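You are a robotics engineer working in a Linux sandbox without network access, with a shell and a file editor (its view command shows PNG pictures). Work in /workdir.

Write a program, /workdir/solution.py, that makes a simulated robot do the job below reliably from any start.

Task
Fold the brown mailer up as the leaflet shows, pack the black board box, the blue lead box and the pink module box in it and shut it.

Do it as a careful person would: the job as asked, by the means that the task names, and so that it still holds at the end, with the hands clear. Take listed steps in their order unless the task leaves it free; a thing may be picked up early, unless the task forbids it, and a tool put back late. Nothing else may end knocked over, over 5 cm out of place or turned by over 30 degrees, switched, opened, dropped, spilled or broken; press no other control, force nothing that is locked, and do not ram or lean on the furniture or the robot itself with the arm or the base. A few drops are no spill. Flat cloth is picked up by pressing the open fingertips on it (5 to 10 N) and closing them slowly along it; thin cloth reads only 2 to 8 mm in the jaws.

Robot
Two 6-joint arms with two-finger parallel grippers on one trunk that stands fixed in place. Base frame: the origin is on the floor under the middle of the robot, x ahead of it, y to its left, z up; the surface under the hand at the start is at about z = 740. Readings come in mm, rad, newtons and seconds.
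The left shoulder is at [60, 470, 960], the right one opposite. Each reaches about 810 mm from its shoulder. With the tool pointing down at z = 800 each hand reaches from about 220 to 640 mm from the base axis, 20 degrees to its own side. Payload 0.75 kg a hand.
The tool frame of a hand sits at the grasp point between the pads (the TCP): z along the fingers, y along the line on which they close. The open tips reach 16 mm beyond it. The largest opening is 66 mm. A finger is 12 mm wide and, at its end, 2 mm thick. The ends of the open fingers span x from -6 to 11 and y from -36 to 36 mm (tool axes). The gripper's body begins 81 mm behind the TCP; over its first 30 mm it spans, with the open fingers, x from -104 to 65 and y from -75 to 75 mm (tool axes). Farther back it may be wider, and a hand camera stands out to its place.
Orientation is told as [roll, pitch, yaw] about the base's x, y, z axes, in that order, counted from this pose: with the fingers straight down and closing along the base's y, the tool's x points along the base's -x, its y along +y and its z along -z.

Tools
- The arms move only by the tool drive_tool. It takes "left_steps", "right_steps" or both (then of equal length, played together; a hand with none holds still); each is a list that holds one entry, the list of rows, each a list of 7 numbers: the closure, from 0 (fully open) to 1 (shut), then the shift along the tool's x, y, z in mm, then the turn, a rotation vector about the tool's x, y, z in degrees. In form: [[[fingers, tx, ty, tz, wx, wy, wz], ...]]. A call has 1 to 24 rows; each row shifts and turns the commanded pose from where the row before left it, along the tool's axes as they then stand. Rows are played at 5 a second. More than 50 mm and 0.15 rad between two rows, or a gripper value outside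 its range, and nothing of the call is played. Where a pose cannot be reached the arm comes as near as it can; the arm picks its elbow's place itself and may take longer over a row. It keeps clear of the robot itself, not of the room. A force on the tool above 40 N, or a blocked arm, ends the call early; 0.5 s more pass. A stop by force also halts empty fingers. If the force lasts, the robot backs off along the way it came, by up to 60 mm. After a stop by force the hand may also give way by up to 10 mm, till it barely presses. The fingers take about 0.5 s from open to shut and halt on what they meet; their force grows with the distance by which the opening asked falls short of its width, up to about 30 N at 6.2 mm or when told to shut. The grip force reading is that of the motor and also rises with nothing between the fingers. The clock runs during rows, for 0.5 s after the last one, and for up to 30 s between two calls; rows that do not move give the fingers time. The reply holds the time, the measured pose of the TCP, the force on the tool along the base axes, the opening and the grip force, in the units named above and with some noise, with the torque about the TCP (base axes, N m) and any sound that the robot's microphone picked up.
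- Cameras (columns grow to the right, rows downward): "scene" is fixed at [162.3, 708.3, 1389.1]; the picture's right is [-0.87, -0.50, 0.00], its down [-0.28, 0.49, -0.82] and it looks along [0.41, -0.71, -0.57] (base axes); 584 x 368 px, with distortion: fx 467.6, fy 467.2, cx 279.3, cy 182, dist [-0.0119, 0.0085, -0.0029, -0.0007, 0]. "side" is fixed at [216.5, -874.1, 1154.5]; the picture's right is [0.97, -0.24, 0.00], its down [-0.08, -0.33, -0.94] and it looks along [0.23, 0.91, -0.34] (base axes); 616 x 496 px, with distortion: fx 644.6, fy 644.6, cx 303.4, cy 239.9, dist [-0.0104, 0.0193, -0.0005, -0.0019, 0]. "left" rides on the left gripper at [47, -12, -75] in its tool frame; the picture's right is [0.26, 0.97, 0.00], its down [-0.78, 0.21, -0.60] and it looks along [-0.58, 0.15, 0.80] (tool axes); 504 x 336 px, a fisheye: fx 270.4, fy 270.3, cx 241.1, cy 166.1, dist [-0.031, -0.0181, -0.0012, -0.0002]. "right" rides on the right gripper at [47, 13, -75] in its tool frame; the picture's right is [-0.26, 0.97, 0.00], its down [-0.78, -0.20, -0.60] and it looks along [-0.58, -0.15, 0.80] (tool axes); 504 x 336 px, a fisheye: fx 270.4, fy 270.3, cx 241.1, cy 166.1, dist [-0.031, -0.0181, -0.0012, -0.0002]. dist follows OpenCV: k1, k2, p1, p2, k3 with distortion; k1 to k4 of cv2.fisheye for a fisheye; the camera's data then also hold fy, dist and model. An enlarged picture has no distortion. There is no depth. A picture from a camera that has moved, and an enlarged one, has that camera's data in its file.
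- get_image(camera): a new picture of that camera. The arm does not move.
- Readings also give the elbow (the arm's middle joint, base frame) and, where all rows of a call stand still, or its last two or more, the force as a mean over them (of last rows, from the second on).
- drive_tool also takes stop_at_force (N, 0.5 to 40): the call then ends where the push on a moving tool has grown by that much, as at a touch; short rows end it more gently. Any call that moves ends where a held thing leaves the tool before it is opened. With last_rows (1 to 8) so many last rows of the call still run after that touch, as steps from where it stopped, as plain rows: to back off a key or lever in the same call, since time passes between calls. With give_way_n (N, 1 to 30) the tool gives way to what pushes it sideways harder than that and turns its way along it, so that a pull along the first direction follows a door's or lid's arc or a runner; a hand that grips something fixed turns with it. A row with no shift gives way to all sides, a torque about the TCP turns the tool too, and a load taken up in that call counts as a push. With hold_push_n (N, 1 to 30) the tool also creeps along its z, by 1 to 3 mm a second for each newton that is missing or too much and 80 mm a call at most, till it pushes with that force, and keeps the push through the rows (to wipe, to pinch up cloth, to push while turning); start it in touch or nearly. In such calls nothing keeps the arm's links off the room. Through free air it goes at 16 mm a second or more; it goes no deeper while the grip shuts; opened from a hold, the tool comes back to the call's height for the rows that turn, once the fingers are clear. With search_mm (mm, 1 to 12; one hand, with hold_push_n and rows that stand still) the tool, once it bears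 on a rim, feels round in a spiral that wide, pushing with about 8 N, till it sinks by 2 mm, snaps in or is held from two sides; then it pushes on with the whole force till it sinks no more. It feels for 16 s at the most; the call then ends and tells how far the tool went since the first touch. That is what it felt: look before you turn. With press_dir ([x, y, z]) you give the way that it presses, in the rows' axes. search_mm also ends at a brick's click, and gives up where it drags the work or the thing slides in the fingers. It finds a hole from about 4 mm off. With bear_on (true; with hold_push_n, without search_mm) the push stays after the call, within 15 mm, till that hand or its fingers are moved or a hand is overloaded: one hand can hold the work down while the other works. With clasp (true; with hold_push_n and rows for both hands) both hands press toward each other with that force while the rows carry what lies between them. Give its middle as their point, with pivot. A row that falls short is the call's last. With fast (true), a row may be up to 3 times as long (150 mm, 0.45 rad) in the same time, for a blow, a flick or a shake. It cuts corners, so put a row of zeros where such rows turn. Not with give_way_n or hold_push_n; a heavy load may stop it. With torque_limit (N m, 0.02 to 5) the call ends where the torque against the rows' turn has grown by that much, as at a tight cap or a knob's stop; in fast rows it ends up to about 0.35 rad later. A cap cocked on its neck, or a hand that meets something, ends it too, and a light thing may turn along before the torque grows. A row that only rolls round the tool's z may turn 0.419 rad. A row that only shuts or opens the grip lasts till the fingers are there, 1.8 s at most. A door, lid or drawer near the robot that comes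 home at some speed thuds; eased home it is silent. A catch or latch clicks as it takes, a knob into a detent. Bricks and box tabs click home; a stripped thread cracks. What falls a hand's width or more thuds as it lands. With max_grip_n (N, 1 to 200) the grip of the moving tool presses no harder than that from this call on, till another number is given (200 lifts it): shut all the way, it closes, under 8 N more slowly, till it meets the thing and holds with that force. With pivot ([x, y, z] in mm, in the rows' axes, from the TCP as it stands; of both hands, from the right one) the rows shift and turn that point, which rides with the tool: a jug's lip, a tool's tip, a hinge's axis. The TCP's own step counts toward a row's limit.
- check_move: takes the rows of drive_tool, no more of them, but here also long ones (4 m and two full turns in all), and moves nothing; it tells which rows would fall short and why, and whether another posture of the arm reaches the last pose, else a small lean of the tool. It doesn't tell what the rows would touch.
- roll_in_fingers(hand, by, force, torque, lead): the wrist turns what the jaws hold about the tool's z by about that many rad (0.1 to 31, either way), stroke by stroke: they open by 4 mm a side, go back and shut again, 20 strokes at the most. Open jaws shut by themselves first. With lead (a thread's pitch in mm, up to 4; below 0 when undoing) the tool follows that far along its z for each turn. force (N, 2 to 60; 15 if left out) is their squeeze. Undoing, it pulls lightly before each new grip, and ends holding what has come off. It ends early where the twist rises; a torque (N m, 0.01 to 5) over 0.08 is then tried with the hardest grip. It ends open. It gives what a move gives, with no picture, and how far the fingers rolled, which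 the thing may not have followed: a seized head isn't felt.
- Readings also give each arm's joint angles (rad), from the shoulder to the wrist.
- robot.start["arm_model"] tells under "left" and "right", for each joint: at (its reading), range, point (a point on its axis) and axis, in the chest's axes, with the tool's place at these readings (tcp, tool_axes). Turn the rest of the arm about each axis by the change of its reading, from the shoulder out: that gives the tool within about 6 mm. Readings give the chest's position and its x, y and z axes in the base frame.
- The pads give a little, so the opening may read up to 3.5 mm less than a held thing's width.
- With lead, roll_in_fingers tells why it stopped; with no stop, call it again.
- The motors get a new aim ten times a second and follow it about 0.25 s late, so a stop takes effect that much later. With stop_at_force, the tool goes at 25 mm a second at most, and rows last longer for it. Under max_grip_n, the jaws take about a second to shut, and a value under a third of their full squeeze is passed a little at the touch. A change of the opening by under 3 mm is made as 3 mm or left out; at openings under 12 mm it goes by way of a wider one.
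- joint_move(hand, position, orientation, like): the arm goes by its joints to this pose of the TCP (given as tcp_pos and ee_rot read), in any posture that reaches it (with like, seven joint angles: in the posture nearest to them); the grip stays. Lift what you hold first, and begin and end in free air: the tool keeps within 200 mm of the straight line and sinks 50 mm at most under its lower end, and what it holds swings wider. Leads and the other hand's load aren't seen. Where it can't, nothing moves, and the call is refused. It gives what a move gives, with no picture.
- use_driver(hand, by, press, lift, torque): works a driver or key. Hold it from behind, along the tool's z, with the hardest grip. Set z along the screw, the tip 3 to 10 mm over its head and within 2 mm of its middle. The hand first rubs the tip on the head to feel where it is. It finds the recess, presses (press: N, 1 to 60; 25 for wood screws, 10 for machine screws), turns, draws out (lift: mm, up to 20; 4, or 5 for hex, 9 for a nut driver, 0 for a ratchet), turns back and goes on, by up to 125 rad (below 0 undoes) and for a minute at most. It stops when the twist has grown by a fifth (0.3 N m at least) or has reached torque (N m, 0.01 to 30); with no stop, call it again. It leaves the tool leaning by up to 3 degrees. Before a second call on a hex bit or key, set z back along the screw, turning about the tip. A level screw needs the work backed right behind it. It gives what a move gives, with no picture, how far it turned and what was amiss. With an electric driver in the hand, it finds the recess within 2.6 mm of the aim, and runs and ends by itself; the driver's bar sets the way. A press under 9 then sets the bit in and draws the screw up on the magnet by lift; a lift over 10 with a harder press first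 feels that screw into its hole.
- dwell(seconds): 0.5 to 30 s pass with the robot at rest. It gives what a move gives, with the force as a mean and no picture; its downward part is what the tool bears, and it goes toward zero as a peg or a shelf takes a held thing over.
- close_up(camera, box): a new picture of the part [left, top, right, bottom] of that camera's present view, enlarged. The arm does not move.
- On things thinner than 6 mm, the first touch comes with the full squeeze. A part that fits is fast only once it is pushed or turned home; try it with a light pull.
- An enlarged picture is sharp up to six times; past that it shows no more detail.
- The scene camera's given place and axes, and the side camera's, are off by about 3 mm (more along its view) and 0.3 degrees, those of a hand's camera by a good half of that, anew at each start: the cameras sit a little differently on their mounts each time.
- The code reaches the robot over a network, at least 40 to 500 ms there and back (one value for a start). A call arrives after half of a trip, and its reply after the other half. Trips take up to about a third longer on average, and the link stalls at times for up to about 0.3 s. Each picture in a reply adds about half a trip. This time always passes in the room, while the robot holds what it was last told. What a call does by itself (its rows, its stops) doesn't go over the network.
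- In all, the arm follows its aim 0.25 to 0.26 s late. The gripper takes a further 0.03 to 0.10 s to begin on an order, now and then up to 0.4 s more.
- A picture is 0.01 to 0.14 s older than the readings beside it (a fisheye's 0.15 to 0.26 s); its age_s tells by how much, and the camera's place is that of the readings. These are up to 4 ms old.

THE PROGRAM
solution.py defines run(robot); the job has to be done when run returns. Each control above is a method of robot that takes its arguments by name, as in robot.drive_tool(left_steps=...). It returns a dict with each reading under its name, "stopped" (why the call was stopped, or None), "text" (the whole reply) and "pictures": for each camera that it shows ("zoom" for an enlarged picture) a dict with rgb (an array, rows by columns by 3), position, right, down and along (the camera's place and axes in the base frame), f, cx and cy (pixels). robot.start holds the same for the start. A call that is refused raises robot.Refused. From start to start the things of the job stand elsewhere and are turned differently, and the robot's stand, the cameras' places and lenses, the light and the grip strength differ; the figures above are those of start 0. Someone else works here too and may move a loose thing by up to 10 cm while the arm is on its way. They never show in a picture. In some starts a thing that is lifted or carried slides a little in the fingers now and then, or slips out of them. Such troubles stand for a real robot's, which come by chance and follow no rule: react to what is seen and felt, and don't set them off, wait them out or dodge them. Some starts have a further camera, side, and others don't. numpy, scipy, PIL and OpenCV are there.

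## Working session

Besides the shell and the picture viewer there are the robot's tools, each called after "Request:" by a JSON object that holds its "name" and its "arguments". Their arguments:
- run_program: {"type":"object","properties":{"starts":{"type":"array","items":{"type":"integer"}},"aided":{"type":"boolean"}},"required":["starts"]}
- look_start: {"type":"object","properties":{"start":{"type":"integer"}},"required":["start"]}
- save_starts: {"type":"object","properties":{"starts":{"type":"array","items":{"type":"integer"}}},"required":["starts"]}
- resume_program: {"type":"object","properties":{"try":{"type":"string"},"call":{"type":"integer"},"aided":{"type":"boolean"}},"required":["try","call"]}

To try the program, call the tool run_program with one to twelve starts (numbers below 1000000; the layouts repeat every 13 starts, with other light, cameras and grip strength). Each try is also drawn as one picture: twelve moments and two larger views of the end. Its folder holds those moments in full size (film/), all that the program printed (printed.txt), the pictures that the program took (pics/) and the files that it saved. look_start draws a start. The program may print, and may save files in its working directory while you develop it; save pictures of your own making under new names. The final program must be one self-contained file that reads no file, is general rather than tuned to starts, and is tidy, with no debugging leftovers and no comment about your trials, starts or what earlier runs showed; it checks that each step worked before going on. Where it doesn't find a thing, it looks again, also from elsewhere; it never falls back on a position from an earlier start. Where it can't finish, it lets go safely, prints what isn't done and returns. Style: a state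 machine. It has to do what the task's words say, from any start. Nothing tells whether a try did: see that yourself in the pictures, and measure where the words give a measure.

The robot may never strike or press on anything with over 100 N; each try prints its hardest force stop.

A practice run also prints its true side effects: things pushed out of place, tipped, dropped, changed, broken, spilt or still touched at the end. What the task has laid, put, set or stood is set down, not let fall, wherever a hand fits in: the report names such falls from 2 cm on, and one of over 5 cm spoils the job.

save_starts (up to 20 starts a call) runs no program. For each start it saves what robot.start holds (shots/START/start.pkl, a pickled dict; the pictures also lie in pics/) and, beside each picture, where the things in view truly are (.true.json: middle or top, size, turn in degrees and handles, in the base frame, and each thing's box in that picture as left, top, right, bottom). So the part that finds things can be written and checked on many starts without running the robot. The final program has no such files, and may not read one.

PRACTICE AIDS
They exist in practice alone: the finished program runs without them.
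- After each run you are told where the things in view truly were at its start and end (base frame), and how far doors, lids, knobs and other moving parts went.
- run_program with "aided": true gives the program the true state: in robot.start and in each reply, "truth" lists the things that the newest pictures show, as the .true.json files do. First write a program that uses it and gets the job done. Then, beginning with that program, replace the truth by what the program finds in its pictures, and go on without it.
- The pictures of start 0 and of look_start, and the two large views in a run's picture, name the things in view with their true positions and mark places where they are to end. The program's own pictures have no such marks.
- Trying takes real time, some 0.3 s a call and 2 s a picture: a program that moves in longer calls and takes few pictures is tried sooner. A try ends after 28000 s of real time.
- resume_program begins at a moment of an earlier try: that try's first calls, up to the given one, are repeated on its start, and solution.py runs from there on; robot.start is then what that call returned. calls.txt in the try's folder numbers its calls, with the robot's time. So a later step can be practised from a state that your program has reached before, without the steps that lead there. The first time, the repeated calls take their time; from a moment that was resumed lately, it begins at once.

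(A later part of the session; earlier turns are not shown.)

```bash
cd /workdir; ls runs/126_start910004/pics | grep png | tail -50 | tr '\n' ' '; ls runs/126_start910004/film; cat dev/mont.py
```

```text
855_right.png 856_zoom.png 857_zoom.png 866_left.png 870_left.png 871_right.png 873_left.png 874_right.png 875_zoom.png 876_zoom.png 879_left.png 880_right.png 881_zoom.png 882_zoom.png 896_right.png 901_right.png 916_left.png 917_right.png 918_zoom.png 919_zoom.png 929_right.png 933_left.png 934_right.png 936_left.png 937_right.png 938_zoom.png 939_zoom.png 942_left.png 943_right.png 944_zoom.png 945_zoom.png 951_left.png 952_right.png 953_zoom.png 954_zoom.png 966_left.png 967_right.png 969_left.png 970_right.png 971_zoom.png 972_zoom.png 975_left.png 976_right.png 977_zoom.png 978_zoom.png 984_left.png 985_right.png 986_zoom.png 987_zoom.png 999_left.png 00_0s.png
01_49s.png
02_113s.png
03_182s.png
04_281s.png
05_436s.png
06_698s.png
07_895s.png
08_1110s.png
09_1406s.png
10_1834s.png
11_2208s.png
import sys,cv2,numpy as np,glob,os
# usage: mont.py cols width files...
cols=int(sys.argv[1]); W=int(sys.argv[2]); fs=[]
for a in sys.argv[3:]: fs+=sorted(glob.glob(a))
ims=[]
for f in fs:
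    i=cv2.imread(f); i=cv2.resize(i,(W,int(i.shape[0]*W/i.shape[1])),interpolation=cv2.INTER_AREA if W<i.shape[1] else cv2.INTER_CUBIC)
    cv2.putText(i,os.path.basename(f)[:-4],(4,14),0,0.5,(0,255,255),1); ims.append(i)
rows=[]
for a in range(0,len(ims),cols):
    r=ims[a:a+cols]; H=max(i.shape[0] for i in r)
    r=[np.pad(i,((0,H-i.shape[0]),(0,0),(0,0))) for i in r]+[np.zeros((H,W,3),np.uint8)]*(cols-len(r))
    rows.append(np.hstack(r))
cv2.imwrite('/workdir/tmp/m.png',np.vstack(rows))
```

View /workdir/runs/126_start910004/film.png

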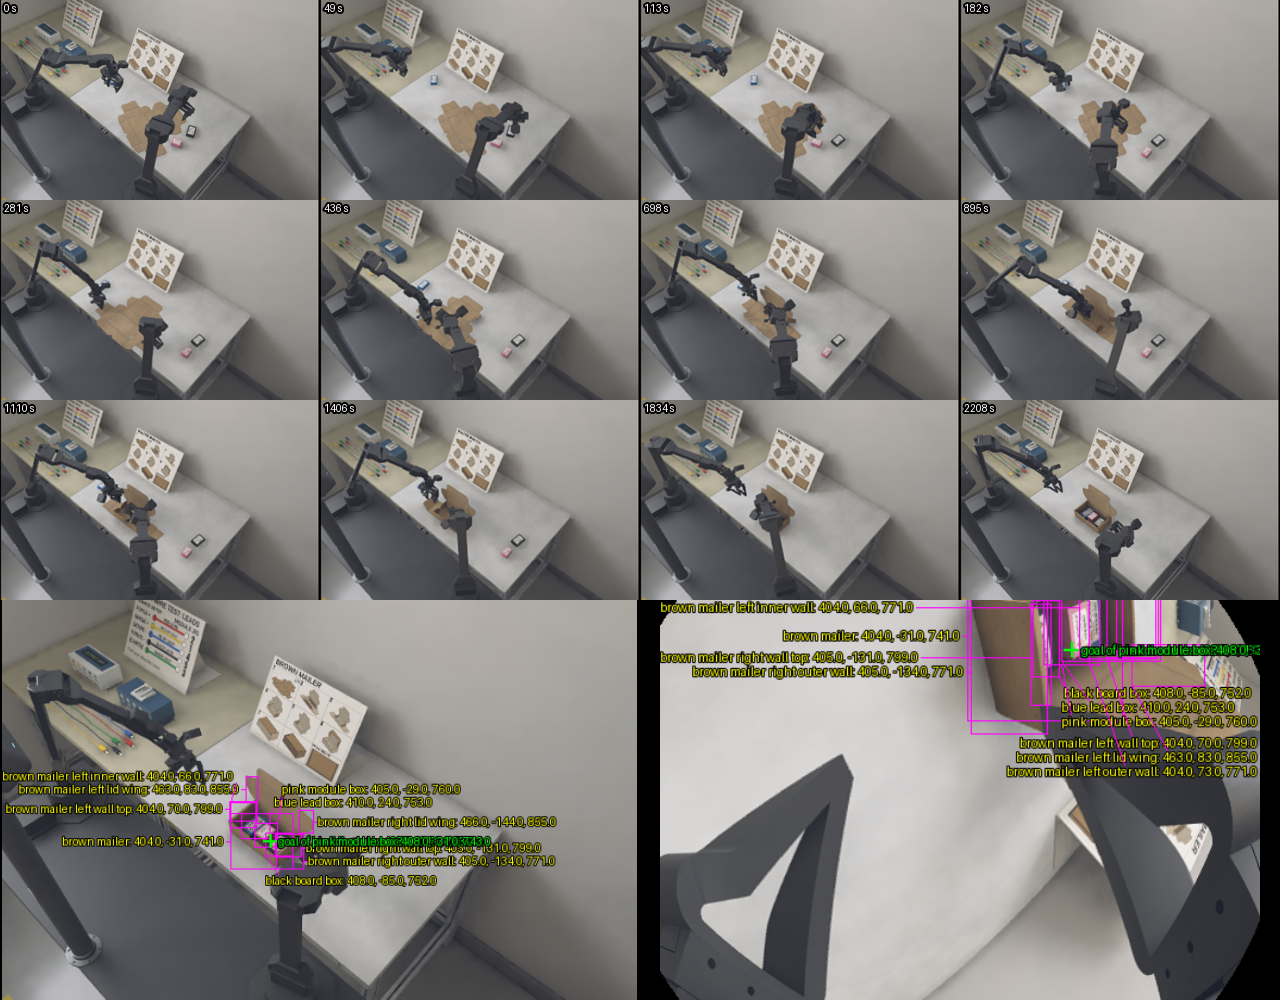

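```bash
cd /workdir; P=runs/126_start910004/pics; ls $P | grep png | sort -n | tail -70 | tr '\n' ' '; sed -n 870,940p runs/126_start910004/calls.txt | tr '\n' ';'; python3 dev/mont.py 4 400 $P/879_left.png $P/880_right.png $P/881_zoom.png $P/882_zoom.png $P/916_left.png $P/917_right.png $P/918_zoom.png $P/919_zoom.png $P/936_left.png $P/937_right.png $P/938_zoom.png $P/939_zoom.png $P/942_left.png $P/943_right.png $P/944_zoom.png $P/945_zoom.png
```

```text
882_zoom.png 896_right.png 901_right.png 916_left.png 917_right.png 918_zoom.png 919_zoom.png 929_right.png 933_left.png 934_right.png 936_left.png 937_right.png 938_zoom.png 939_zoom.png 942_left.png 943_right.png 944_zoom.png 945_zoom.png 951_left.png 952_right.png 953_zoom.png 954_zoom.png 966_left.png 967_right.png 969_left.png 970_right.png 971_zoom.png 972_zoom.png 975_left.png 976_right.png 977_zoom.png 978_zoom.png 984_left.png 985_right.png 986_zoom.png 987_zoom.png 999_left.png 1000_right.png 1002_left.png 1003_right.png 1004_zoom.png 1005_zoom.png 1009_left.png 1010_right.png 1011_zoom.png 1012_zoom.png 1018_left.png 1019_right.png 1020_zoom.png 1021_zoom.png 1033_left.png 1034_right.png 1036_left.png 1037_right.png 1038_zoom.png 1039_zoom.png 1042_left.png 1043_right.png 1044_zoom.png 1045_zoom.png 1051_left.png 1052_right.png 1053_zoom.png 1054_zoom.png 1066_left.png 1067_right.png 1069_left.png 1070_right.png 1071_zoom.png 1072_zoom.png 870 1855.6 s get_image;871 1855.9 s get_image;872 1858.1 s drive_tool;873 1858.3 s get_image;874 1858.6 s get_image;875 1859.0 s close_up;876 1859.2 s close_up;877 1869.2 s drive_tool;878 1872.4 s drive_tool;879 1872.6 s get_image;880 1872.9 s get_image;881 1873.2 s close_up;882 1873.5 s close_up;883 1877.2 s drive_tool;884 1878.2 s drive_tool;885 1879.0 s drive_tool;886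 1880.0 s drive_tool;887 1881.7 s drive_tool;888 1881.9 s get_image;889 1882.2 s get_image;890 1882.5 s close_up;891 1882.8 s close_up;892 1890.2 s drive_tool;893 1891.1 s drive_tool;894 1892.0 s drive_tool;895 1897.7 s drive_tool;896 1899.2 s drive_tool;897 1914.9 s dwell;898 1917.6 s drive_tool;899 1923.3 s drive_tool;900 1927.6 s drive_tool;901 1931.6 s drive_tool;902 1931.8 s get_image;903 1932.1 s get_image;904 1934.1 s drive_tool;905 1934.3 s get_image;906 1934.6 s get_image;907 1934.9 s close_up;908 1935.2 s close_up;909 1952.0 s drive_tool;910 1955.4 s drive_tool;911 1955.5 s get_image;912 1955.8 s get_image;913 1956.1 s close_up;914 1956.4 s close_up;915 1960.0 s drive_tool;916 1960.9 s drive_tool;917 1961.8 s drive_tool;918 1962.8 s drive_tool;919 1964.5 s drive_tool;920 1964.7 s get_image;921 1964.9 s get_image;922 1965.2 s close_up;923 1965.5 s close_up;924 1972.7 s drive_tool;925 1973.6 s drive_tool;926 1974.5 s drive_tool;927 1975.5 s drive_tool;928 1981.1 s drive_tool;929 1982.6 s drive_tool;930 1998.3 s dwell;931 2001.1 s drive_tool;932 2006.9 s drive_tool;933 2011.4 s drive_tool;934 2015.5 s drive_tool;935 2015.7 s get_image;936 2015.9 s get_image;937 2018.0 s drive_tool;938 2018.2 s get_image;939 2018.5 s get_image;940 2018.8 s close_up;
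```

View /workdir/tmp/m.png

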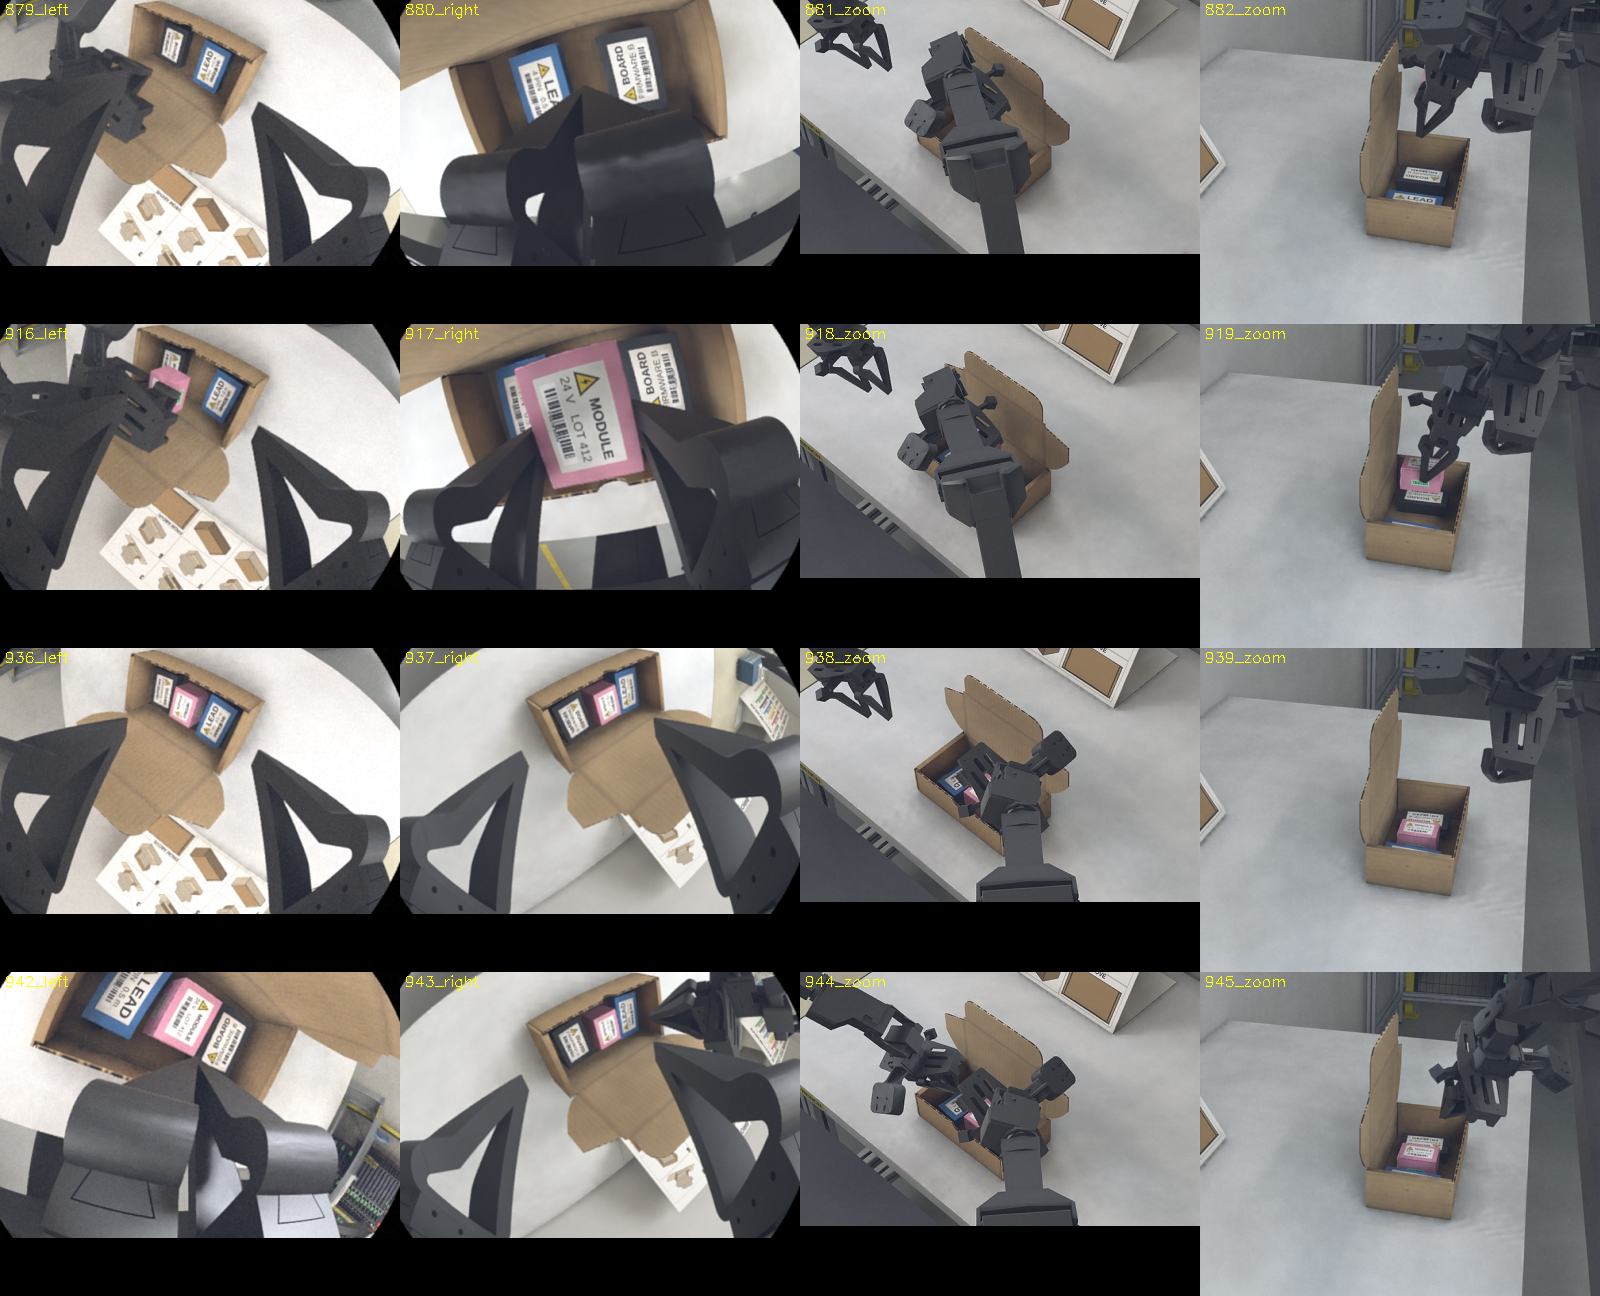

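```bash
cd /workdir; cat parts/40_job.py
```

```text
# ---------------------------------------------------------------- the job

HOLD = 19.0         # N asked of a hand that pins the mailer
LIGHT_HOLD = 14.0
CLASP = 4.0         # N asked of each hand that slides it by its side walls
SETTING_TIME = 15   # s for which a crease is kept overbent, so that it springs back less
WALL_TIME = 45      # the same for the front and the back wall
WING_BEND = 152     # degrees from which a wing springs back to square
EAR_REACH = 40      # mm from its crease at which an ear is pushed
MIDDLE_U = 4.0      # the middle of the room that the tuck flap leaves
HAND_CORNERS = np.array([(-104, 0, -97), (0, 80, -90), (0, -80, -90)])      # from the fingertips
GRIP_OFFSET = 6.0   # a box is held this far off its middle, to keep the hand from the lid
OVERVIEW = ((-30, 260, 250), (-160, 160, 280))      # places of a hand's camera, from the mailer
FLAP_VIEWS = {"target": (0, 150, 30), "eyes": ((-40, 330, 230), (-150, 200, 230))}
LID_VIEWS = {"target": (30, 0, 110), "eyes": ((-40, 250, 320), (-130, 170, 330))}
BACK_WALL_PLACE, BOX_PLACE = (330, -20), (398, -20)     # where the arms reach the work best
PACKING = {"black": -40, "blue": 42, "pink": 1.5}       # the order, and the places across the floor
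TABLE_VIEWS = [((260, 300, 1060), (440, 340, TABLE)), ((360, 260, 1060), (600, 240, TABLE)),
               ((290, 400, 1040), (360, 420, TABLE)), ((330, 170, 1070), (420, 40, TABLE)),
               ((420, 380, 1040), (600, 380, TABLE)), ((420, 170, 1090), (620, 60, TABLE)),
               ((300, 220, 1030), (240, 230, TABLE)), ((300, 400, 1030), (240, 430, TABLE))]
TABLE_MAP = table_grid(10)
WORK_AREA = {"right": -365, "left": 275}     # the hands sweep low between these y
LIFT_STEPS = np.r_[6.5:20:0.75, 20:40:1.25]


class Workplace:
    """What is known of the things on the table, and the moves and looks that all steps share."""

    def __init__(self, robot):
        self.body = Body(robot)
        self.arms, self.move = self.body.arms, self.body.move
        self.eyes = Eyes(robot, self.body)
        self.mailer, self.items, self.held = None, dict.fromkeys(SIZES), None
        self.bare, self.pinning = np.zeros(TABLE_MAP.shape[:2], bool), None

    def angle(self, hand, *creases):
        return sum(self.mailer.angles[sided(hand, name)] for name in creases)

    def at(self, hand, u, v, z, pose=None, push=None, finger=0.0, **more):
        """A goal in the mailer's frame, told for the left hand and mirrored for the right."""
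        s, m = SIGN[hand], self.mailer
        if pose is not None:
            more["axes"] = m.axes @ attitude(hand, *pose)
        if push is not None:
            more["force"] = m.axes @ (np.array(push, float) * [1, s, 1])
        return Goal(m.to_base([u, s * v, z]), finger=s * finger, **more)

    def on(self, hand, panel, point, angles, pose=None, push=None, ride=False, **more):
        """A goal at a point of a panel, told in the flat blank, for the creases at these angles.
        The push turns with the panel; the pose does so with ride."""
        s = SIGN[hand]
        folded = self.mailer.supposing({sided(hand, name): a for name, a in angles.items()})
        rot, shift = folded.frames()[sided(hand, panel)]
        goal = self.at(hand, 0, 0, 0, pose, **more)
        goal.point = rot @ (np.array(point, float) * [1, s, 1]) + shift
        if ride:
            goal.axes = rot @ attitude(hand, *pose)
        if push is not None:
            goal.force = rot @ (np.array(push, float) * [1, s, 1])
        return goal

    def place_of(self, hand, finger=0.0):
        """Where the fingertips are, in the terms of at()."""
        tip, axes = self.arms[hand].pose()
        return self.mailer.to_local(tip + SIGN[hand] * finger * axes[:, 1]) * [1, SIGN[hand], 1]

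    def pin(self, hand, above, near, onto, down, look=True):
        """Pin the mailer to the table, making sure on the way that it lies where it did."""
        self.move({hand: above})
        if look:
            self.glance()
        self.move({hand: near}, settle=True)
        self.move({hand: [onto, Goal(force=-down * UP, rows=2)]})
        self.pinning = hand
        if look:
            self.glance()

    def hold(self, hand, u, v, pose, back=0, down=HOLD, look=True):
        """Pin a flat panel with the shut fingertips."""
        self.pin(hand, [self.at(hand, u - back, v, 75, pose, grip=1.0)],
                 [self.at(hand, u - back, v, 20), self.at(hand, u, v, 16)],
                 self.at(hand, u, v, 4, pace=6), down, look)

    def hold_rim(self, hand, down=LIGHT_HOLD):
        """Pin a side wall with one fingertip on its top and the other outside it. The outer one
        is led against the wall; then the gap narrows, so that the wall is not wedged in it."""
        def at(v, z, gap, **more):
            return self.at(hand, 10, v, z, (0, 55, 0), finger=-gap / 2, grip=1 - gap / 66, **more)

        self.move({hand: [at(140, 100, 16), Goal(rows=2)]})
        say(self,hand,'sag')
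        self.arms[hand].make_up_sag()
        self.pin(hand, [at(140, 100, 16)], [at(112, 66.5, 16), at(95.5, 66.5, 16, pace=4)],
                 at(97.5, 59, 9.2, pace=3), 0)
        for force in (3, down):
            self.move({hand: [Goal(force=-force * UP, rows=2)]})
            say(self,hand,'rim',-4.6)
            if not -8 < self.arms[hand].lag()[2] < 7:
                raise Trouble("the fingers are not astride the edge of the wall")

    def let_go(self, *hands, height=70):
        self.move({hand: [Goal(force=np.zeros(3), rows=2), Goal(shift=8 * UP, pace=4),
                          Goal(shift=(height - 8) * UP)] for hand in hands})

    def reach_in(self, hand, u, v, pose, back=10, down=HOLD):
        """Pin the floor between the standing walls."""
        self.move({hand: [self.gate(hand, grip=1.0), self.at(hand, u - back - 10, v + 20, 125, pose)]})
        self.hold(hand, u, v, pose, back, down)

    def reach_out(self, hand):
        v = self.place_of(hand)[1]
        self.move({hand: [Goal(force=np.zeros(3), rows=2), Goal(shift=10 * UP, pace=5),
                          self.at(hand, -5, v, 30), self.at(hand, -20, v + 10, 125),
                          self.at(hand, -60, 210, 140), self.at(hand, -60, 210, 140, (0, 10, 0, 60))]})

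    def withdraw(self, hand):
        """Take a hand back from whatever it touches. It keeps a box that it holds."""
        arm, gap = self.arms[hand], self.body.gap(hand)
        carrying = self.held is not None and self.held.hand == hand
        grip = None if carrying or gap < 1 else max(0.0, 1 - (gap + 14) / 66)
        self.move({hand: [Goal(force=np.zeros(3), rows=3), Goal(grip=grip, rows=3)]},
                  **({} if carrying else {"max_grip_n": 200}))
        tip, axes = arm.pose(arm.aim)
        if not carrying and self.mailer and np.linalg.norm(tip - self.mailer.origin) < 320:
            with suppress(Trouble):
                self.move({hand: [Goal(shift=8 * UP, pace=4), Goal(shift=-60 * axes[:, 2], pace=15)]})
        self.move({hand: [Goal(shift=max(0, TABLE + 130 - arm.pose()[0][2]) * UP, pace=20)]})
        if self.mailer and self.mailer.angles["back"] > 30:
            self.move({hand: [self.aside(hand)]})

    def withdraw_both(self):
        """The hand that pins the mailer leaves last, so that the other does not drag it along."""
        for hand in sorted(HANDS, key=lambda hand: hand == self.pinning):
            with suppress(Trouble, self.body.robot.Refused):
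                self.withdraw(hand)

    def aside(self, hand):
        """A place beside the box from which the way to all others is free."""
        return self.at(hand, -50, 230, 130)

    def gate(self, hand, **more):
        """The place from which a hand goes into the box, with its slim side to the lid."""
        return self.at(hand, -60, 210, 130, (0, 15, 10, 190), **more)

    def wait(self, seconds):
        for left in range(seconds, 0, -30):
            self.body.robot.dwell(seconds=min(left, 30))

    def brace(self, hand, push, rows=4, down=HOLD):
        """The goal for the holding hand that answers this push of the working hand."""
        force = self.mailer.axes @ (np.array(push, float) * [1, SIGN[hand], 1])
        return {OTHER[hand]: [Goal(force=-down * UP - force, rows=rows)]}

    def meet_edge(self, hand, u, v, push):
        """Push the outer finger along the table against the edge of a flat flap, firmly enough
        to lift that edge by friction. Gives the height at which the fingertip reads there.
        It comes aslant, since a tip that is pushed away from the shoulder digs in."""
        def at(z, off=0, **more):
            return self.at(hand, u + 0.8 * off, v + off, z, finger=JAW, **more)

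        self.move({hand: [at(70, 10, pose=(0, 8), grip=0.0), at(13, 10)]}, settle=True)
        self.move({hand: [at(-3, 10, pace=5, push=(0, 0, -2)), Goal(rows=2)]})
        level = self.place_of(hand, JAW)[2]
        self.move({hand: [at(level - 1, push=(0, -push, -2.5), rows=7), Goal(rows=3)],
                   **self.brace(hand, (0, -0.85 * push, 0), rows=8)})
        say(self,hand,f'met {level:.1f}',JAW)
        felt = np.clip(self.place_of(hand, JAW)[1] - v - 3, -8, 1)
        self.mailer = self.mailer.changed(PLACE, SIGN[hand] * felt * self.mailer.axes[:2, 1])
        self.move({hand: [at(level - 1, rows=3),
                          *(at(level + rise, push=(0, -push, 0), rows=6) for rise in (1, 3, 5))]})
        return level

    # ------------------------------------------------------------ looking

    def viewpoint(self, hand, eye, target):
        """The goal that puts a hand's camera at eye, with the target just off the fingertips."""
        x, y, z = np.subtract(target, eye)
        lean = np.degrees(np.arctan2(-SIGN[hand] * y, -z))
        axes = attitude(hand, 0, lean, np.degrees(np.arctan2(x, np.hypot(y, z))) - 19)
        return Goal(eye + axes @ [-47, 0, 91], axes, grip=0.0, force=np.zeros(3))

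    def look_at_mailer(self, hands=HANDS, target=(20, 0, 30), eyes=OVERVIEW):
        """Pictures from these hands, each from several places, and from the fixed cameras."""
        origin = np.clip(self.mailer.origin, [340, -70, TABLE], [420, 30, TABLE])
        views = []
        for eye in eyes:
            self.move({hand: [self.viewpoint(hand, origin + np.multiply(eye, [1, SIGN[hand], 1]),
                                             self.mailer.to_base(np.multiply(target, [1, SIGN[hand], 1]))),
                              Goal(rows=2)] for hand in hands})
            views += self.eyes.look(*hands)
        return views + self.eyes.look(*self.eyes.fixed, middle=self.mailer.to_base([30, 0, 60]))

    def inspect(self, creases=(), hands=HANDS, **aim):
        """Measure where the mailer lies and how far these creases are folded."""
        views = self.look_at_mailer(hands, **aim)
        before(self,views,creases)
        self.mailer = track(views, self.mailer, creases)
        after(self,creases)

    def glance(self):
        """Make sure, without moving a hand, that the mailer lies where it was last seen."""
        views = self.eyes.look(*HANDS, *self.eyes.fixed, middle=self.mailer.to_base([30, 0, 60]))
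        note(self,'GLANCE',views=views)
        if has_moved(views, self.mailer):
            raise Trouble("the mailer has been moved")

    def survey(self):
        """Find the blank, and learn from it where the hands and cameras truly are."""
        first = [self.eyes.shoot(name) for name in self.eyes.nudges]
        self.eyes.learn_colours(first)
        blank, _ = find_blank(first)
        x, y = np.clip([blank.x, blank.y], [330, -70], [380, 30])
        views = []
        for dx, dy, z, *pose in ((-30, 150, 160, 30, 30, -15), (0, 140, 120, 0, 20, 0),
                                 (-40, 150, 170, -25, 0, -8), (20, 150, 110, -55, 0, 15),
                                 (50, 190, 140, -85, 0, 0), (-50, 175, 165, -72, 0, 5),
                                 (-40, 170, 190, 0, 35, 0)):
            self.move({hand: [Goal(np.array([x + dx, y + s * dy, TABLE + z]),
                                   attitude(hand, *pose), grip=0.0), Goal(rows=2)]
                       for hand, s in SIGN.items()})
            views += [self.eyes.shoot(hand) for hand in HANDS]
        views += [self.eyes.shoot(name, blank.to_base([70, 0, 0])) for name in self.eyes.fixed]
        self.eyes.learn_colours(views)
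        blank, score = find_blank(views)
        mailer, agree = self.eyes.calibrate(views, blank)
        if score < 0.55 or agree < 800:
            raise Trouble("the flat mailer is not to be seen")
        if any(has_moved(list(map(self.eyes.placed, part)), mailer) for part in (first, views[-4:])):
            raise Trouble("the mailer has been moved")
        self.mailer = mailer
        note(self, 'survey', score, agree, [np.degrees(a.offsets) for a in self.arms.values()], views=views)

    def lost(self):
        return [name for name, item in self.items.items() if not item]

    def is_inside(self, item, margin=0):
        return (np.abs(self.mailer.to_local(item.centre)[:2]) - [WALL_U, WALL_V] < margin).all()

    def look_into_tray(self, hand):
        """Look for the lost boxes from over the folded mailer's floor."""
        self.move({hand: [self.gate(hand, grip=0.0)]})
        for v in (45, 15):
            self.move({hand: [self.at(hand, -6, v, 110, (0, 0, 16, 180)), Goal(rows=2)]})
            views = self.eyes.look(hand); note(self,'inbox',self.lost(),views=views)
            self.items.update({name: find_in_tray(views, self.mailer, name) for name in self.lost()})
        self.move({hand: [self.gate(hand)]})

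    def find_items(self):
        """Look from one place after another till the lost boxes are found."""
        for hand in HANDS:
            if self.lost() and min(self.angle(side, "outer") for side in HANDS) > 80:
                self.look_into_tray(hand)
        for eye, target in TABLE_VIEWS:
            if not self.lost():
                return
            self.move({hand: [self.viewpoint(hand, np.multiply(eye, [1, s, 1]),
                                             np.multiply(target, [1, s, 1])), Goal(rows=2)]
                       for hand, s in SIGN.items()})
            views = self.eyes.look(*HANDS, *self.eyes.fixed)
            note(self,'table',views=views)
            for cam in views:
                self.bare = self.bare | is_table(sample(cam["colours"], project(cam, TABLE_MAP)))
            self.items.update({name: find_item(views, name) for name in self.lost()})
        if self.lost():
            raise Trouble(f"the {self.lost()[0]} box is not to be seen")

    # ------------------------------------------------------------ sliding

    def press_points(self, start, end, pose):
        """Two places of the mailer, far apart, that the hands reach all along a slide: on the
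        top of a side wall that stands, else on flat card."""
        rims = {hand: (10, s * 99.5) for hand, s in SIGN.items() if self.angle(hand, "outer") > 80}
        spots = [(0, s * v) for v in (195, 145) for hand, s in SIGN.items() if hand not in rims]
        if max(start.angles.values()) < 10:
            spots += [(u, s * v) for u, v in ((-80, 70), (85, 70), (170, 60), (240, 45))
                      for s in (1, -1)]

        def fits(hand, spot):
            tips = [mailer.to_base([*spot, CARD]) for mailer in (start, end)]
            return all(tip[0] > 250 and self.arms[hand].spare_reach(
                tip + 70 * UP, attitude(hand, *pose)) > 5 for tip in tips)

        def width(pair):
            return min((m.axes[:2, :2] @ np.subtract(*pair))[1] for m in (start, end))

        lefts, rights = ([rims[hand]] if hand in rims else [spot for spot in spots if fits(hand, spot)]
                         for hand in HANDS)
        pairs = [(a, b) for a in lefts for b in rights]
        if not pairs or max(map(width, pairs)) < 130:
            raise Trouble("the mailer lies out of reach")
        return dict(zip(HANDS, max(pairs, key=width)))

    def slide(self, x, y, heading):
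        """Bring the mailer toward a place, turning it by 40 degrees at most."""
        start = self.mailer
        way = np.array([x - start.x, y - start.y, wrap(heading - start.heading)])
        way[2] = np.clip(way[2], -40, 40)
        stages = [start.changed(PLACE, part * way) for part in np.linspace(0, 1, 7)]
        if min(self.angle(hand, "outer") for hand in HANDS) > 80:
            self.slide_clasped(stages)
        else:
            self.slide_pressed(stages)

    def slide_clasped(self, stages):
        """Lead the mailer through these places between the fingertips, by its side walls."""
        def at(hand, mailer, v, z=40, push=0.0, **more):
            return Goal(mailer.to_base([10, SIGN[hand] * v, z]), attitude(hand, 0, 55), grip=1.0,
                        force=-SIGN[hand] * push * mailer.axes[:, 1], **more)

        start, end = stages[0], stages[-1]
        self.move({hand: [at(hand, start, 145, 100)] for hand in HANDS})
        self.glance()
        self.move({hand: [at(hand, start, 120)] for hand in HANDS}, settle=True)
        self.move({hand: [at(hand, stage, 105, push=CLASP, rows=4) for stage in stages] for hand in HANDS})
        for h in HANDS: say(self,h,'clasped')
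        self.mailer = end
        self.move({hand: [at(hand, end, 105, rows=3), at(hand, end, 125, pace=5), at(hand, end, 145, 100)]
                   for hand in HANDS})

    def slide_pressed(self, stages):
        """Draw the mailer through these places with the fingertips pressed on it.
        Tips that push away from the robot dig in, so they trail and press less."""
        start, end = stages[0], stages[-1]
        pose = (0, 20, -12 if end.x - start.x > 20 else 0)

        def over(hand, spot, z, **more):
            return Goal(start.to_base([*spot, z]), attitude(hand, *pose), grip=1.0, **more)

        def drawing(hand):
            arm = self.arms[hand]
            tips = [mailer.to_base(start.to_local(arm.pose(arm.aim)[0])) for mailer in stages]
            ease = np.clip(self.body.load(hand) - 12, 0, 12) * (tips[-1][0] > tips[0][0] + 15)
            return [Goal(tip + 0.8 * ease * UP, force=1.7 * unit(tip - before) - 6 * UP, pace=10)
                    for before, tip in zip(tips, tips[1:])]

        for hand, spot in self.press_points(start, end, pose).items():
            if self.angle(hand, "outer") > 80:
                self.hold_rim(hand, 6)
            else:
                self.pin(hand, [over(hand, spot, 70)], [over(hand, spot, 14)],
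                         over(hand, spot, 1, pace=5), 6, look=hand == "left")
        self.move({hand: drawing(hand) for hand in HANDS})
        for h in HANDS: say(self,h,'drew')
        self.mailer = end
        self.let_go(*HANDS)
```

```bash
cd /workdir; P=runs/126_start910004/pics; python3 dev/mont.py 4 400 $P/951_left.png $P/952_right.png $P/953_zoom.png $P/954_zoom.png $P/969_left.png $P/970_right.png $P/971_zoom.png $P/972_zoom.png $P/1002_left.png $P/1003_right.png $P/1004_zoom.png $P/1005_zoom.png $P/1069_left.png $P/1070_right.png $P/1071_zoom.png $P/1072_zoom.png; cat dev/harness.py; cat dev/mk.py; cat parts/30_motion.py
```

```text
# ======== development harness
import pickle, base64, zlib, copy, os, time, traceback
DRY=False
np.set_printoptions(precision=1, suppress=True, linewidth=170)
def log(*a):
    if not DRY:
        with open('log.txt','a') as f: print(*a,file=f)
class Tap:
    def __init__(s, robot, n=0): s._r=robot; s.n=n; s.start=robot.start; s.Refused=robot.Refused; s.truth={}; s.fresh={}; s.film=0; s.t=0
    def __getattr__(s, k):
        def f(**kw):
            r=getattr(s._r,k)(**kw); s.n+=1; s.t=r.get('time',s.t)
            if k=='dwell': s.fresh={}
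            if r.get('truth'): s.truth={t['name']:t for t in r['truth']}; s.fresh.update(s.truth)
            if k=='drive_tool':
                extra=[l for l in r['text'].split('\n') if l and not l.startswith(('left_','right_','chest','time','left joints','right joints','stops so far'))]
                if extra: log('   !',s.n,[e[:150] for e in extra])
            return r
        return f
def short(n): return ''.join(w[0] for w in n.split()).upper() if ' ' in n else n
TN={'brown mailer '+k:v for k,v in {'front wall':'front','back wall':'back','lid':'lid','tuck flap':'tuck'}.items()}
for _s in HANDS:
    for k,v in {'front ear':'front ear','back ear':'back ear','outer wall':'outer','wall top':'rim','inner wall':'inner','lid wing':'wing','wing':'wing'}.items(): TN[f'brown mailer {_s} {k}']=f'{_s} {v}'
CEN={'back':(85.3,0),'lid':(169.5,0),'tuck':(249,0),'front':(-85.3,0)}
for _s,_g in SIGN.items(): CEN.update({f'{_s} {k}':(u,_g*v) for k,(u,v) in {'back ear':(84.5,124.5),'front ear':(-84.5,124.5),'wing':(168,115),'outer':(0,132.3),'rim':(0,164.7),'inner':(0,196.3)}.items()})
def infer(A,T,m):
    C={TN.get(n,n):np.array(t['centre']) for n,t in T.items() if 'now' in t}
    def chain(n): return [] if n=='floor' else [n]+chain(PANELS[n][0])
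    miss=sorted({k for n in C if n in CEN for k in chain(n)}-set(A))
    if not miss: return
    def res(x):
        f=Mailer(*m['centre'][:2],m['yaw']+90,{**dict.fromkeys(CREASES,0),**{k:v for k,v in A.items() if k in CEN},**dict(zip(miss,x))},m['centre'][2]-1.5).frames()
        return np.concatenate([f[n][0]@[*CEN[n],1.5]+f[n][1]-c for n,c in C.items() if n in CEN]+[x*.003])
    A.update(zip(miss,least_squares(res,np.full(len(miss),50.)).x))
def true_state(T):
    m=T.get('brown mailer'); A={TN[n]:t['now'] for n,t in T.items() if 'now' in t and n in TN}
    if m: infer(A,T,m)
    return m,A
def told(m,A): return f"{(*m['centre'],wrap(m['yaw']+90),m['tilt']) if m else None} "+' '.join(f"{short(n)}={a:.0f}" for n,a in sorted(A.items()) if abs(a)>2.5)
def see(j, tag='', at=(0,0,50), size=520, cam='side', save=True):
    tap=j.body.robot
    if DRY or not AIDED or not SEE: return
    if cam not in j.cams: cam='scene'
    c=j.cams[cam]; d=j.mailer.to_base(at)-c['position']; z=d@c['along']
    u=c['cx']+c['f']*(d@c['right'])/z; v=c['cy']+c['f']*(d@c['down'])/z; w=c['f']*size/z/2; H,W=c['shape']; h=w*H/W
    try: p=tap.close_up(camera=cam,box=[int(b) for b in [max(0,u-w),max(0,v-h),min(W,u+w),min(H,v+h)]])['pictures']['zoom']
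    except tap.Refused: return
    if save: cv2.imwrite(f's{tap.film:02d}.png',p['rgb'][:,:,::-1]); tap.film+=1
    log('  T',tap.film-1 if save else '',tag,told(*true_state(tap.truth)))
def say(j, hand, tag='', finger=0.):
    a=j.arms[hand]; p,R=a.pose(); M=j.mailer.axes
    log('    ',tag,hand[0],j.mailer.to_local(p+R[:,1]*finger*SIGN[hand]),'lag',a.lag()@M,'F',np.array(j.body.reply[hand+'_ft_force'])@M,'gap',j.body.gap(hand))
def packed(views): return [dict({k:v for k,v in c.items() if k not in('rgb','colours','hidden')},**({'hid':np.packbits(c['hidden'])} if 'hidden' in c else {}),png=cv2.imencode('.png',c['rgb'])[1]) for c in views]
def note(j,tag,*a,views=None,**more):
    log(tag,*a); tap=j.body.robot
    if views and not DRY: pickle.dump(dict(tag=tag,views=packed(views),white=j.eyes.white,truth=dict(tap.fresh),mailer=vars(j.mailer),job=plain(j),**more),open(f'look{tap.n:04d}.pk','wb'))
def plain(o):
    if isinstance(o,(Body,Eyes,Arm,Kinematics,Mailer,Job,Item)): return ('@',type(o).__name__,{k:plain(v) for k,v in vars(o).items() if k not in('robot','move') and not(k in('arms','body') and isinstance(o,Eyes)) and not(k=='arms' and isinstance(o,Job))})
    if isinstance(o,dict): return {k:plain(v) for k,v in o.items() if k not in('pictures','rgb','colours','truth')}
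    return o
def revive(o):
    if isinstance(o,tuple) and len(o)==3 and isinstance(o[0],str) and o[0]=='@':
        c=globals()[o[1]]; x=c.__new__(c); vars(x).update(revive(o[2])); return x
    if isinstance(o,dict): return {k:revive(v) for k,v in o.items()}
    return o
class Stop(Exception): pass
UNTIL=None
def mark(j, state):
    n=j.body.robot.n; tag='_'.join(str(s if isinstance(s,str) else s[0]) for s in state)+str(j.tried(*state)+1)
    if not DRY: pickle.dump((n,dict(job=plain(j),state=state)),open(f'mark_{tag}.pk','wb')); log('MARK',tag,n,f't={j.body.robot.t:.0f}')
    j.trail=getattr(j,'trail',[])+[tag]
    if UNTIL and tag.startswith(UNTIL): raise Stop(tag)
def oops(j,e):
    log('TROUBLE',e,[f.name for f in traceback.extract_tb(e.__traceback__)][1:])
    if DRY: raise e
def before(j,views,creases):
    tap=j.body.robot
    if DRY: return
    tap.seen=dict(tap.fresh); tap.fresh={}
    pickle.dump(dict(tag='LOOK',views=packed(views),white=j.eyes.white,truth=tap.seen,mailer=copy.deepcopy(vars(j.mailer)),creases=list(creases)),open(f'look{tap.n:04d}.pk','wb'))
def after(j,creases):
    tap=j.body.robot; m=j.mailer
    if DRY: return
    t,A=true_state(tap.seen); e=''
    if t: e=f"err {m.x-t['centre'][0]:.1f} {m.y-t['centre'][1]:.1f} {wrap(m.heading-t['yaw']-90):.1f}"
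    log('LOOK',tap.n,f'{m.x:.0f} {m.y:.0f} {m.heading:.1f}',e,*[f"{short(c)}={m.angles[c]:.0f}"+(f"({A[c]:.0f})" if c in A else '') for c in creases],'|',*[f"{short(n)}={a:.0f}" for n,a in sorted(A.items()) if abs(a)>2.5 and n not in creases and abs(a-m.angles[n])>3])
    if t and j.tried('pack','black'):
        tm=Mailer(*t['centre'][:2],t['yaw']+90); log('  items',*[f"{n.split()[0]} {tm.to_local(i['centre'])} {wrap(i['yaw']-tm.heading,180):.0f} t{i['tilt']}" for n,i in tap.seen.items() if n.split()[0] in SIZES and 'box' in n and abs(tm.to_local(i['centre'])[1])<110])
def inbox(j,hand,name):
    if not DRY: vs=j.eyes.look(hand); note(j,'inbox',name,titem(j,name),views=vs); find_item(vs,name)
def run(robot):
    j=begin(robot); t=time.time(); j.trail=[]
    try:
        failed=j.work(STATE)
        if failed: j.give_up(failed)
        else: print('ALL DONE')
    except Stop: pass
    print(' '.join(t for t in j.trail if not t.endswith('1') and not t.startswith('centre')),'..',j.trail[-1]); log('real',time.time()-t)
STATE=('survey',)
def begin(robot):
    global AIDED,STATE
    AIDED='truth' in robot.start or bool(RESUME)
    if RESUME:
        n,st=pickle.loads(zlib.decompress(base64.b64decode(RESUME))); j=revive(st['job']); STATE=st['state']; tap=Tap(robot,n)
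        j.body.robot=j.eyes.robot=tap; j.arms=j.eyes.arms=j.body.arms; j.move=j.body.move; j.eyes.body=j.body; j.packed=set(j.packed); j.pinning=None
        for i in j.items.values():
            if i and not hasattr(i,'floor'): i.floor=TABLE
        return j
    j=Job(Tap(robot)); j.cams={k:dict({a:b for a,b in v.items() if a!='rgb'},shape=v['rgb'].shape[:2]) for k,v in robot.start['pictures'].items()}
    return j
SEE=False; AIDED=True
def titem(j,name,_=0):
    for n,t in j.body.robot.truth.items():
        if n.startswith(name): return 'true',t['centre'],t['yaw'],t['tilt']
#!/usr/bin/env python3
# mk.py [run mark] < experiment
import sys,glob,base64,zlib,pickle
src=''.join(open(f).read() for f in sorted(glob.glob('/workdir/parts/*.py')))+open('/workdir/dev/harness.py').read()
res=''
if len(sys.argv)>2:
    f=glob.glob(f'/workdir/runs/{sys.argv[1]}*/mark_{sys.argv[2]}.pk')[0]; raw=open(f,'rb').read()
    res=base64.b64encode(zlib.compress(raw)).decode(); print(f.split('/')[-2],'call',pickle.loads(raw)[0])
exp=sys.stdin.read(); open('/workdir/tmp/exp.py','w').write(exp)
out=src+f'RESUME={res!r}\n'+exp; compile(out,'s','exec'); open('/workdir/solution.py','w').write(out)


# ---------------------------------------------------------------- arms

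TIP = 16.0      # from the TCP to the fingertips
WRIST = 216.0   # from the fingertips back to the wrist
REACH = 604.0   # from the shoulder to the wrist, at the most
JAW = 33.0      # from the TCP to one open finger


class Trouble(Exception):
    """A step did not go as meant."""


class Goal:
    """A waypoint of the fingertips, in the base frame. What is left out stays as it is.

    finger picks a point beside the middle, force is what the tips are to push with,
    pace is the mm per row and rows the least number of rows."""

    def __init__(self, point=None, axes=None, shift=(0, 0, 0), grip=None, force=None,
                 finger=0.0, pace=30.0, rows=1):
        self.point, self.axes, self.shift, self.finger = point, axes, shift, finger
        self.grip, self.force, self.pace, self.rows = grip, force, pace, rows


class Arm:
    """One soft arm: its joints as read, as aimed at, and the pose that is commanded."""

    STIFFNESS = np.array([43.0, 265.0, 227.0, 10.0, 37.0, 10.4])    # N m per rad
    DEAD_BAND = np.radians([0.1, 0.08, 0.1, 0.25, 0.2, 0.5])

    def __init__(self, start, hand):
        self.kin = Kinematics(start, hand)
        self.q = self.kin.home
        self.offsets, self.sense, self.grip = np.zeros(6), np.zeros(6), 0.0
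        self.let_be()

    def let_be(self):
        """Take the place where the arm stands as its aim and command."""
        self.aim, self.command = self.q, self.kin.forward(self.q)
        self.force, self.trim = np.zeros(3), np.zeros(6)

    def pose(self, q=None):
        """The true fingertip point and tool axes."""
        tcp, axes = self.kin.forward((self.q if q is None else q) + self.offsets)
        return tcp + TIP * axes[:, 2], axes

    def lag(self):
        return self.pose()[0] - self.pose(self.aim)[0]

    def make_up_sag(self):
        """In free air: command the hand higher from now on, if it hangs too low."""
        tcp, axes = self.command
        self.command = (tcp + np.clip(self.lag()[2] + 1.5, -9, 0) * UP, axes)

    def solve(self, tip, axes, q):
        q, miss = self.kin.inverse(tip - TIP * axes[:, 2], axes, q + self.offsets)
        return q - self.offsets, miss

    def spare_reach(self, tip, axes):
        """By how many mm the wrist stays inside its reach at this pose."""
        wrist = tip - WRIST * axes[:, 2]
        return REACH - np.linalg.norm(wrist - self.kin.chain(self.q)[2][1])

    def ease(self, tip, axes):
        """How well a pose suits the arm; below zero it is too near a joint's stop, the end of
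        the reach or the straight wrist."""
        seeds = ([*self.kin.home[:5], spin] for spin in (0, -2, 2))
        q, miss = min((self.solve(tip, axes, np.array(q)) for q in seeds), key=lambda found: found[1])
        to_stop = np.abs(self.kin.limits - q[:, None]).min()
        return min(self.spare_reach(tip, axes), 150 * (q[4] - 0.3), 200 * (to_stop - 0.08)) - miss

    def plan(self, goals):
        """Joint angles, grip and force, row by row."""
        steps = [(self.aim, self.grip, self.force)]
        for goal in goals:
            steps += self.leg(goal, *steps[-1])
        return steps[1:]

    def leg(self, goal, q, grip, force):
        """The rows to one goal; the wrist spins the long way round if its stop is in the way."""
        tip, axes = self.pose(q)
        start = tip + goal.finger * axes[:, 1]
        way = (start if goal.point is None else goal.point) + goal.shift - start
        change = np.eye(3) if goal.axes is None else axes.T @ goal.axes
        tilt = unit(np.cross(UP, change[:, 2])) * np.arccos(np.clip(change[2, 2], -1, 1))
        spin = to_rotvec(from_rotvec(-tilt) @ change)[2]
        gain = np.zeros(3) if goal.force is None else goal.force - force
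        grip = grip if goal.grip is None else goal.grip
        paths = []
        for spin in (spin, spin - np.copysign(2 * np.pi, spin)):
            count = int(np.ceil(max(goal.rows, np.linalg.norm(way) / goal.pace,
                                    np.linalg.norm([*tilt, spin]) / 0.105)))
            steps, joints, worst = [], q, 0.0
            for part in np.arange(1, count + 1) / count:
                now = axes @ from_rotvec(tilt * part) @ from_rotvec(spin * part * UP)
                joints, miss = self.solve(start + way * part - goal.finger * now[:, 1], now, joints)
                steps.append((joints, grip, force + gain * part))
                worst = max(worst, miss)
            if worst < 6:
                return steps
            if miss < 6:
                paths.append((worst, steps))
        if not paths:
            raise Trouble(f"the place {np.round(start + way)} is out of reach")
        return min(paths, key=lambda path: path[0])[1]

    def lead(self, q, force):
        """How far the joints must be commanded ahead to beat friction and to push."""
        tcp, axes, points, joints = self.kin.chain(q + self.offsets)
        torque = np.cross(joints, tcp + TIP * axes[:, 2] - points) @ force / 1000
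        shoulder = np.interp(np.hypot(*(tcp - points[1])[:2]), [330, 600], [0.5, 1.3])
        friction = np.where(self.sense > 0, [0.3, 0.45, 0.35, 0.2, 0.15, 0.2],
                            [0.3, shoulder, 0.4, 0.2, 0.15, 0.2])
        return torque / self.STIFFNESS + np.radians(friction) * self.sense + self.trim

    def row(self, q, grip, force):
        self.sense = np.clip(self.sense + (q - self.aim) / np.radians(0.1), -1, 1)
        self.aim, self.grip, self.force = q, grip, force
        (tcp, axes), (new_tcp, new_axes) = self.command, self.kin.forward(q + self.lead(q, force))
        shift, swing = axes.T @ (new_tcp - tcp), to_rotvec(axes.T @ new_axes)
        scale = 1 / max(1, np.linalg.norm(shift) / 49.5, np.linalg.norm(swing) / 0.149)
        self.command = (tcp + axes @ shift * scale, axes @ from_rotvec(swing * scale))
        return [float(grip), *(shift * scale).tolist(), *np.degrees(swing * scale).tolist()]

    def correct(self):
        """Lead on the joints that stick short of their aim."""
        miss = self.aim - self.q
        off = np.abs(miss) > self.DEAD_BAND
        onward = np.sign(miss) == np.sign(self.sense)
        self.trim = np.where(off, (self.trim + 0.8 * miss) * onward, self.trim)
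        self.sense = np.where(off, np.sign(miss), self.sense)
        return [(self.aim, self.grip, self.force)]


class Body:
    """Both arms, moved along waypoints."""

    def __init__(self, robot):
        self.robot, self.reply, self.clicks = robot, robot.start, 0
        self.arms = {hand: Arm(robot.start, hand) for hand in HANDS}

    def move(self, ways, settle=False, **options):
        """ways gives a list of goals for each hand that is to move; they run together."""
        plans = {hand: self.arms[hand].plan(goals) for hand, goals in ways.items()}
        for hand in ways:
            self.arms[hand].trim = np.zeros(6)
        self.play(plans, **options)
        for _ in range(3 if settle else 0):
            lagging = [hand for hand in ways if np.linalg.norm(self.arms[hand].lag()) > 1.2]
            if lagging:
                self.play({hand: self.arms[hand].correct() for hand in lagging})

    def play(self, plans, carrying=False, **options):
        """Send the rows. Card that slips from between the fingers ends a call; unless
        something is being carried, the rest of the rows follow."""
        first, length = 0, max(map(len, plans.values()))
        while first < length:
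            indices = range(first, min(first + 24, length))
            steps = {hand + "_steps": [[self.arms[hand].row(*plan[min(i, len(plan) - 1)])
                                        for i in indices]] for hand, plan in plans.items()}
            self.reply = self.robot.drive_tool(**steps, **options)
            for hand, arm in self.arms.items():
                arm.q = np.array(self.reply[hand + "_joint angles"])[Kinematics.JOINTS]
            self.clicks += self.reply["text"].count("click")
            stopped = self.reply["stopped"]
            if not stopped and "out of reach" not in self.reply["text"]:
                first += 24
                continue
            for hand in HANDS if stopped else plans:
                arm = self.arms[hand]
                plans.setdefault(hand, [(arm.aim, arm.grip, arm.force)])
                arm.let_be()
            slip = re.search(r"row (\d+).*left the tool", stopped or "")
            if carrying or not slip:
                raise Trouble(f"the arm was stopped: {stopped or 'out of reach'}")
            first = min(first + max(1, int(slip[1])), length - 1)

    def gap(self, hand):
        return self.reply[hand + "_finger_gap"]

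    def load(self, hand):
        """How hard a hand presses down."""
        return self.reply[hand + "_ft_force"][2]


# ---------------------------------------------------------------- cameras

class Eyes:
    """Takes pictures and knows how far each camera sits from its given place."""

    def __init__(self, robot, body):
        self.robot, self.body, self.arms = robot, body, body.arms
        self.fixed = {name: dict(view, rgb=None, shape=view["rgb"].shape[1::-1])
                      for name, view in robot.start["pictures"].items() if name in ("scene", "side")}
        self.nudges = {name: np.zeros(6) for name in [*HANDS, *self.fixed]}
        self.white = {}

    def shoot(self, name, middle=None):
        """A picture. That of a fixed camera is enlarged round the middle, if one is given."""
        if name in self.fixed and middle is not None:
            whole = self.fixed[name]
            reach = 290 * whole["f"] / np.linalg.norm(middle - whole["position"]) * np.array([1, 0.75])
            box = np.clip(project(whole, middle) + [-reach, reach], 0, whole["shape"]).astype(int)
            if (box[1] - box[0]).min() > 40:
                reply = self.robot.close_up(camera=name, box=box.ravel().tolist())
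                return dict(reply["pictures"]["zoom"], name=name)
        view = dict(self.robot.get_image(camera=name)["pictures"][name], name=name)
        if name in HANDS:
            arm = self.arms[name]
            view.update(q=arm.q, hidden=hidden_pixels(view, *arm.kin.forward(arm.q), self.body.gap(name)))
        return view

    def learn_colours(self, views):
        for name in {view["name"] for view in views}:
            found = [table_colour(view) for view in views if view["name"] == name]
            found = [colour for colour in found if colour is not None]
            self.white[name] = np.median(found, 0) if found else np.full(3, 180.0)
        for view in views:
            view["colours"] = balanced(view, self.white[view["name"]])

    def placed(self, view):
        """A picture with its camera's true place."""
        cam = nudged_camera(view, self.nudges[view["name"]])
        if view["name"] not in HANDS:
            return cam
        arm = self.arms[view["name"]]
        tcp, axes = arm.kin.forward(view["q"])
        true_tcp, true_axes = arm.kin.forward(view["q"] + arm.offsets)
        rot = true_axes @ axes.T
        return moved_camera(cam, rot, true_tcp - rot @ tcp)

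    def look(self, *names, middle=None):
        views = [self.shoot(name, middle) for name in names]
        return [self.placed(dict(view, colours=balanced(view, self.white[view["name"]])))
                for view in views]

    def calibrate(self, views, mailer):
        """Fit the blank's place, the joints' offsets and the cameras' mounts to the pictures."""
        def model(x):
            blocks = x[3:].reshape(-1, 6)
            for hand, block in zip(HANDS, blocks):
                self.arms[hand].offsets = np.radians(block)
            self.nudges = dict(zip(self.nudges, blocks[2:]))
            return [self.placed(view) for view in views], mailer.changed(PLACE, x)

        spreads = ([15, 15, 4] + [1.5, 0.5, 0.6, 3, 0.7, 3] * 2 + ([1.7] * 3 + [0.18] * 3) * 2
                   + [3, 3, 6, 0.3, 0.3, 0.3] * len(self.fixed))
        x, _, agree = fit_contours(model, spreads, [40, 40, 30, 20, 12, 6, 4, 3])
        return model(x)[1], agree
```

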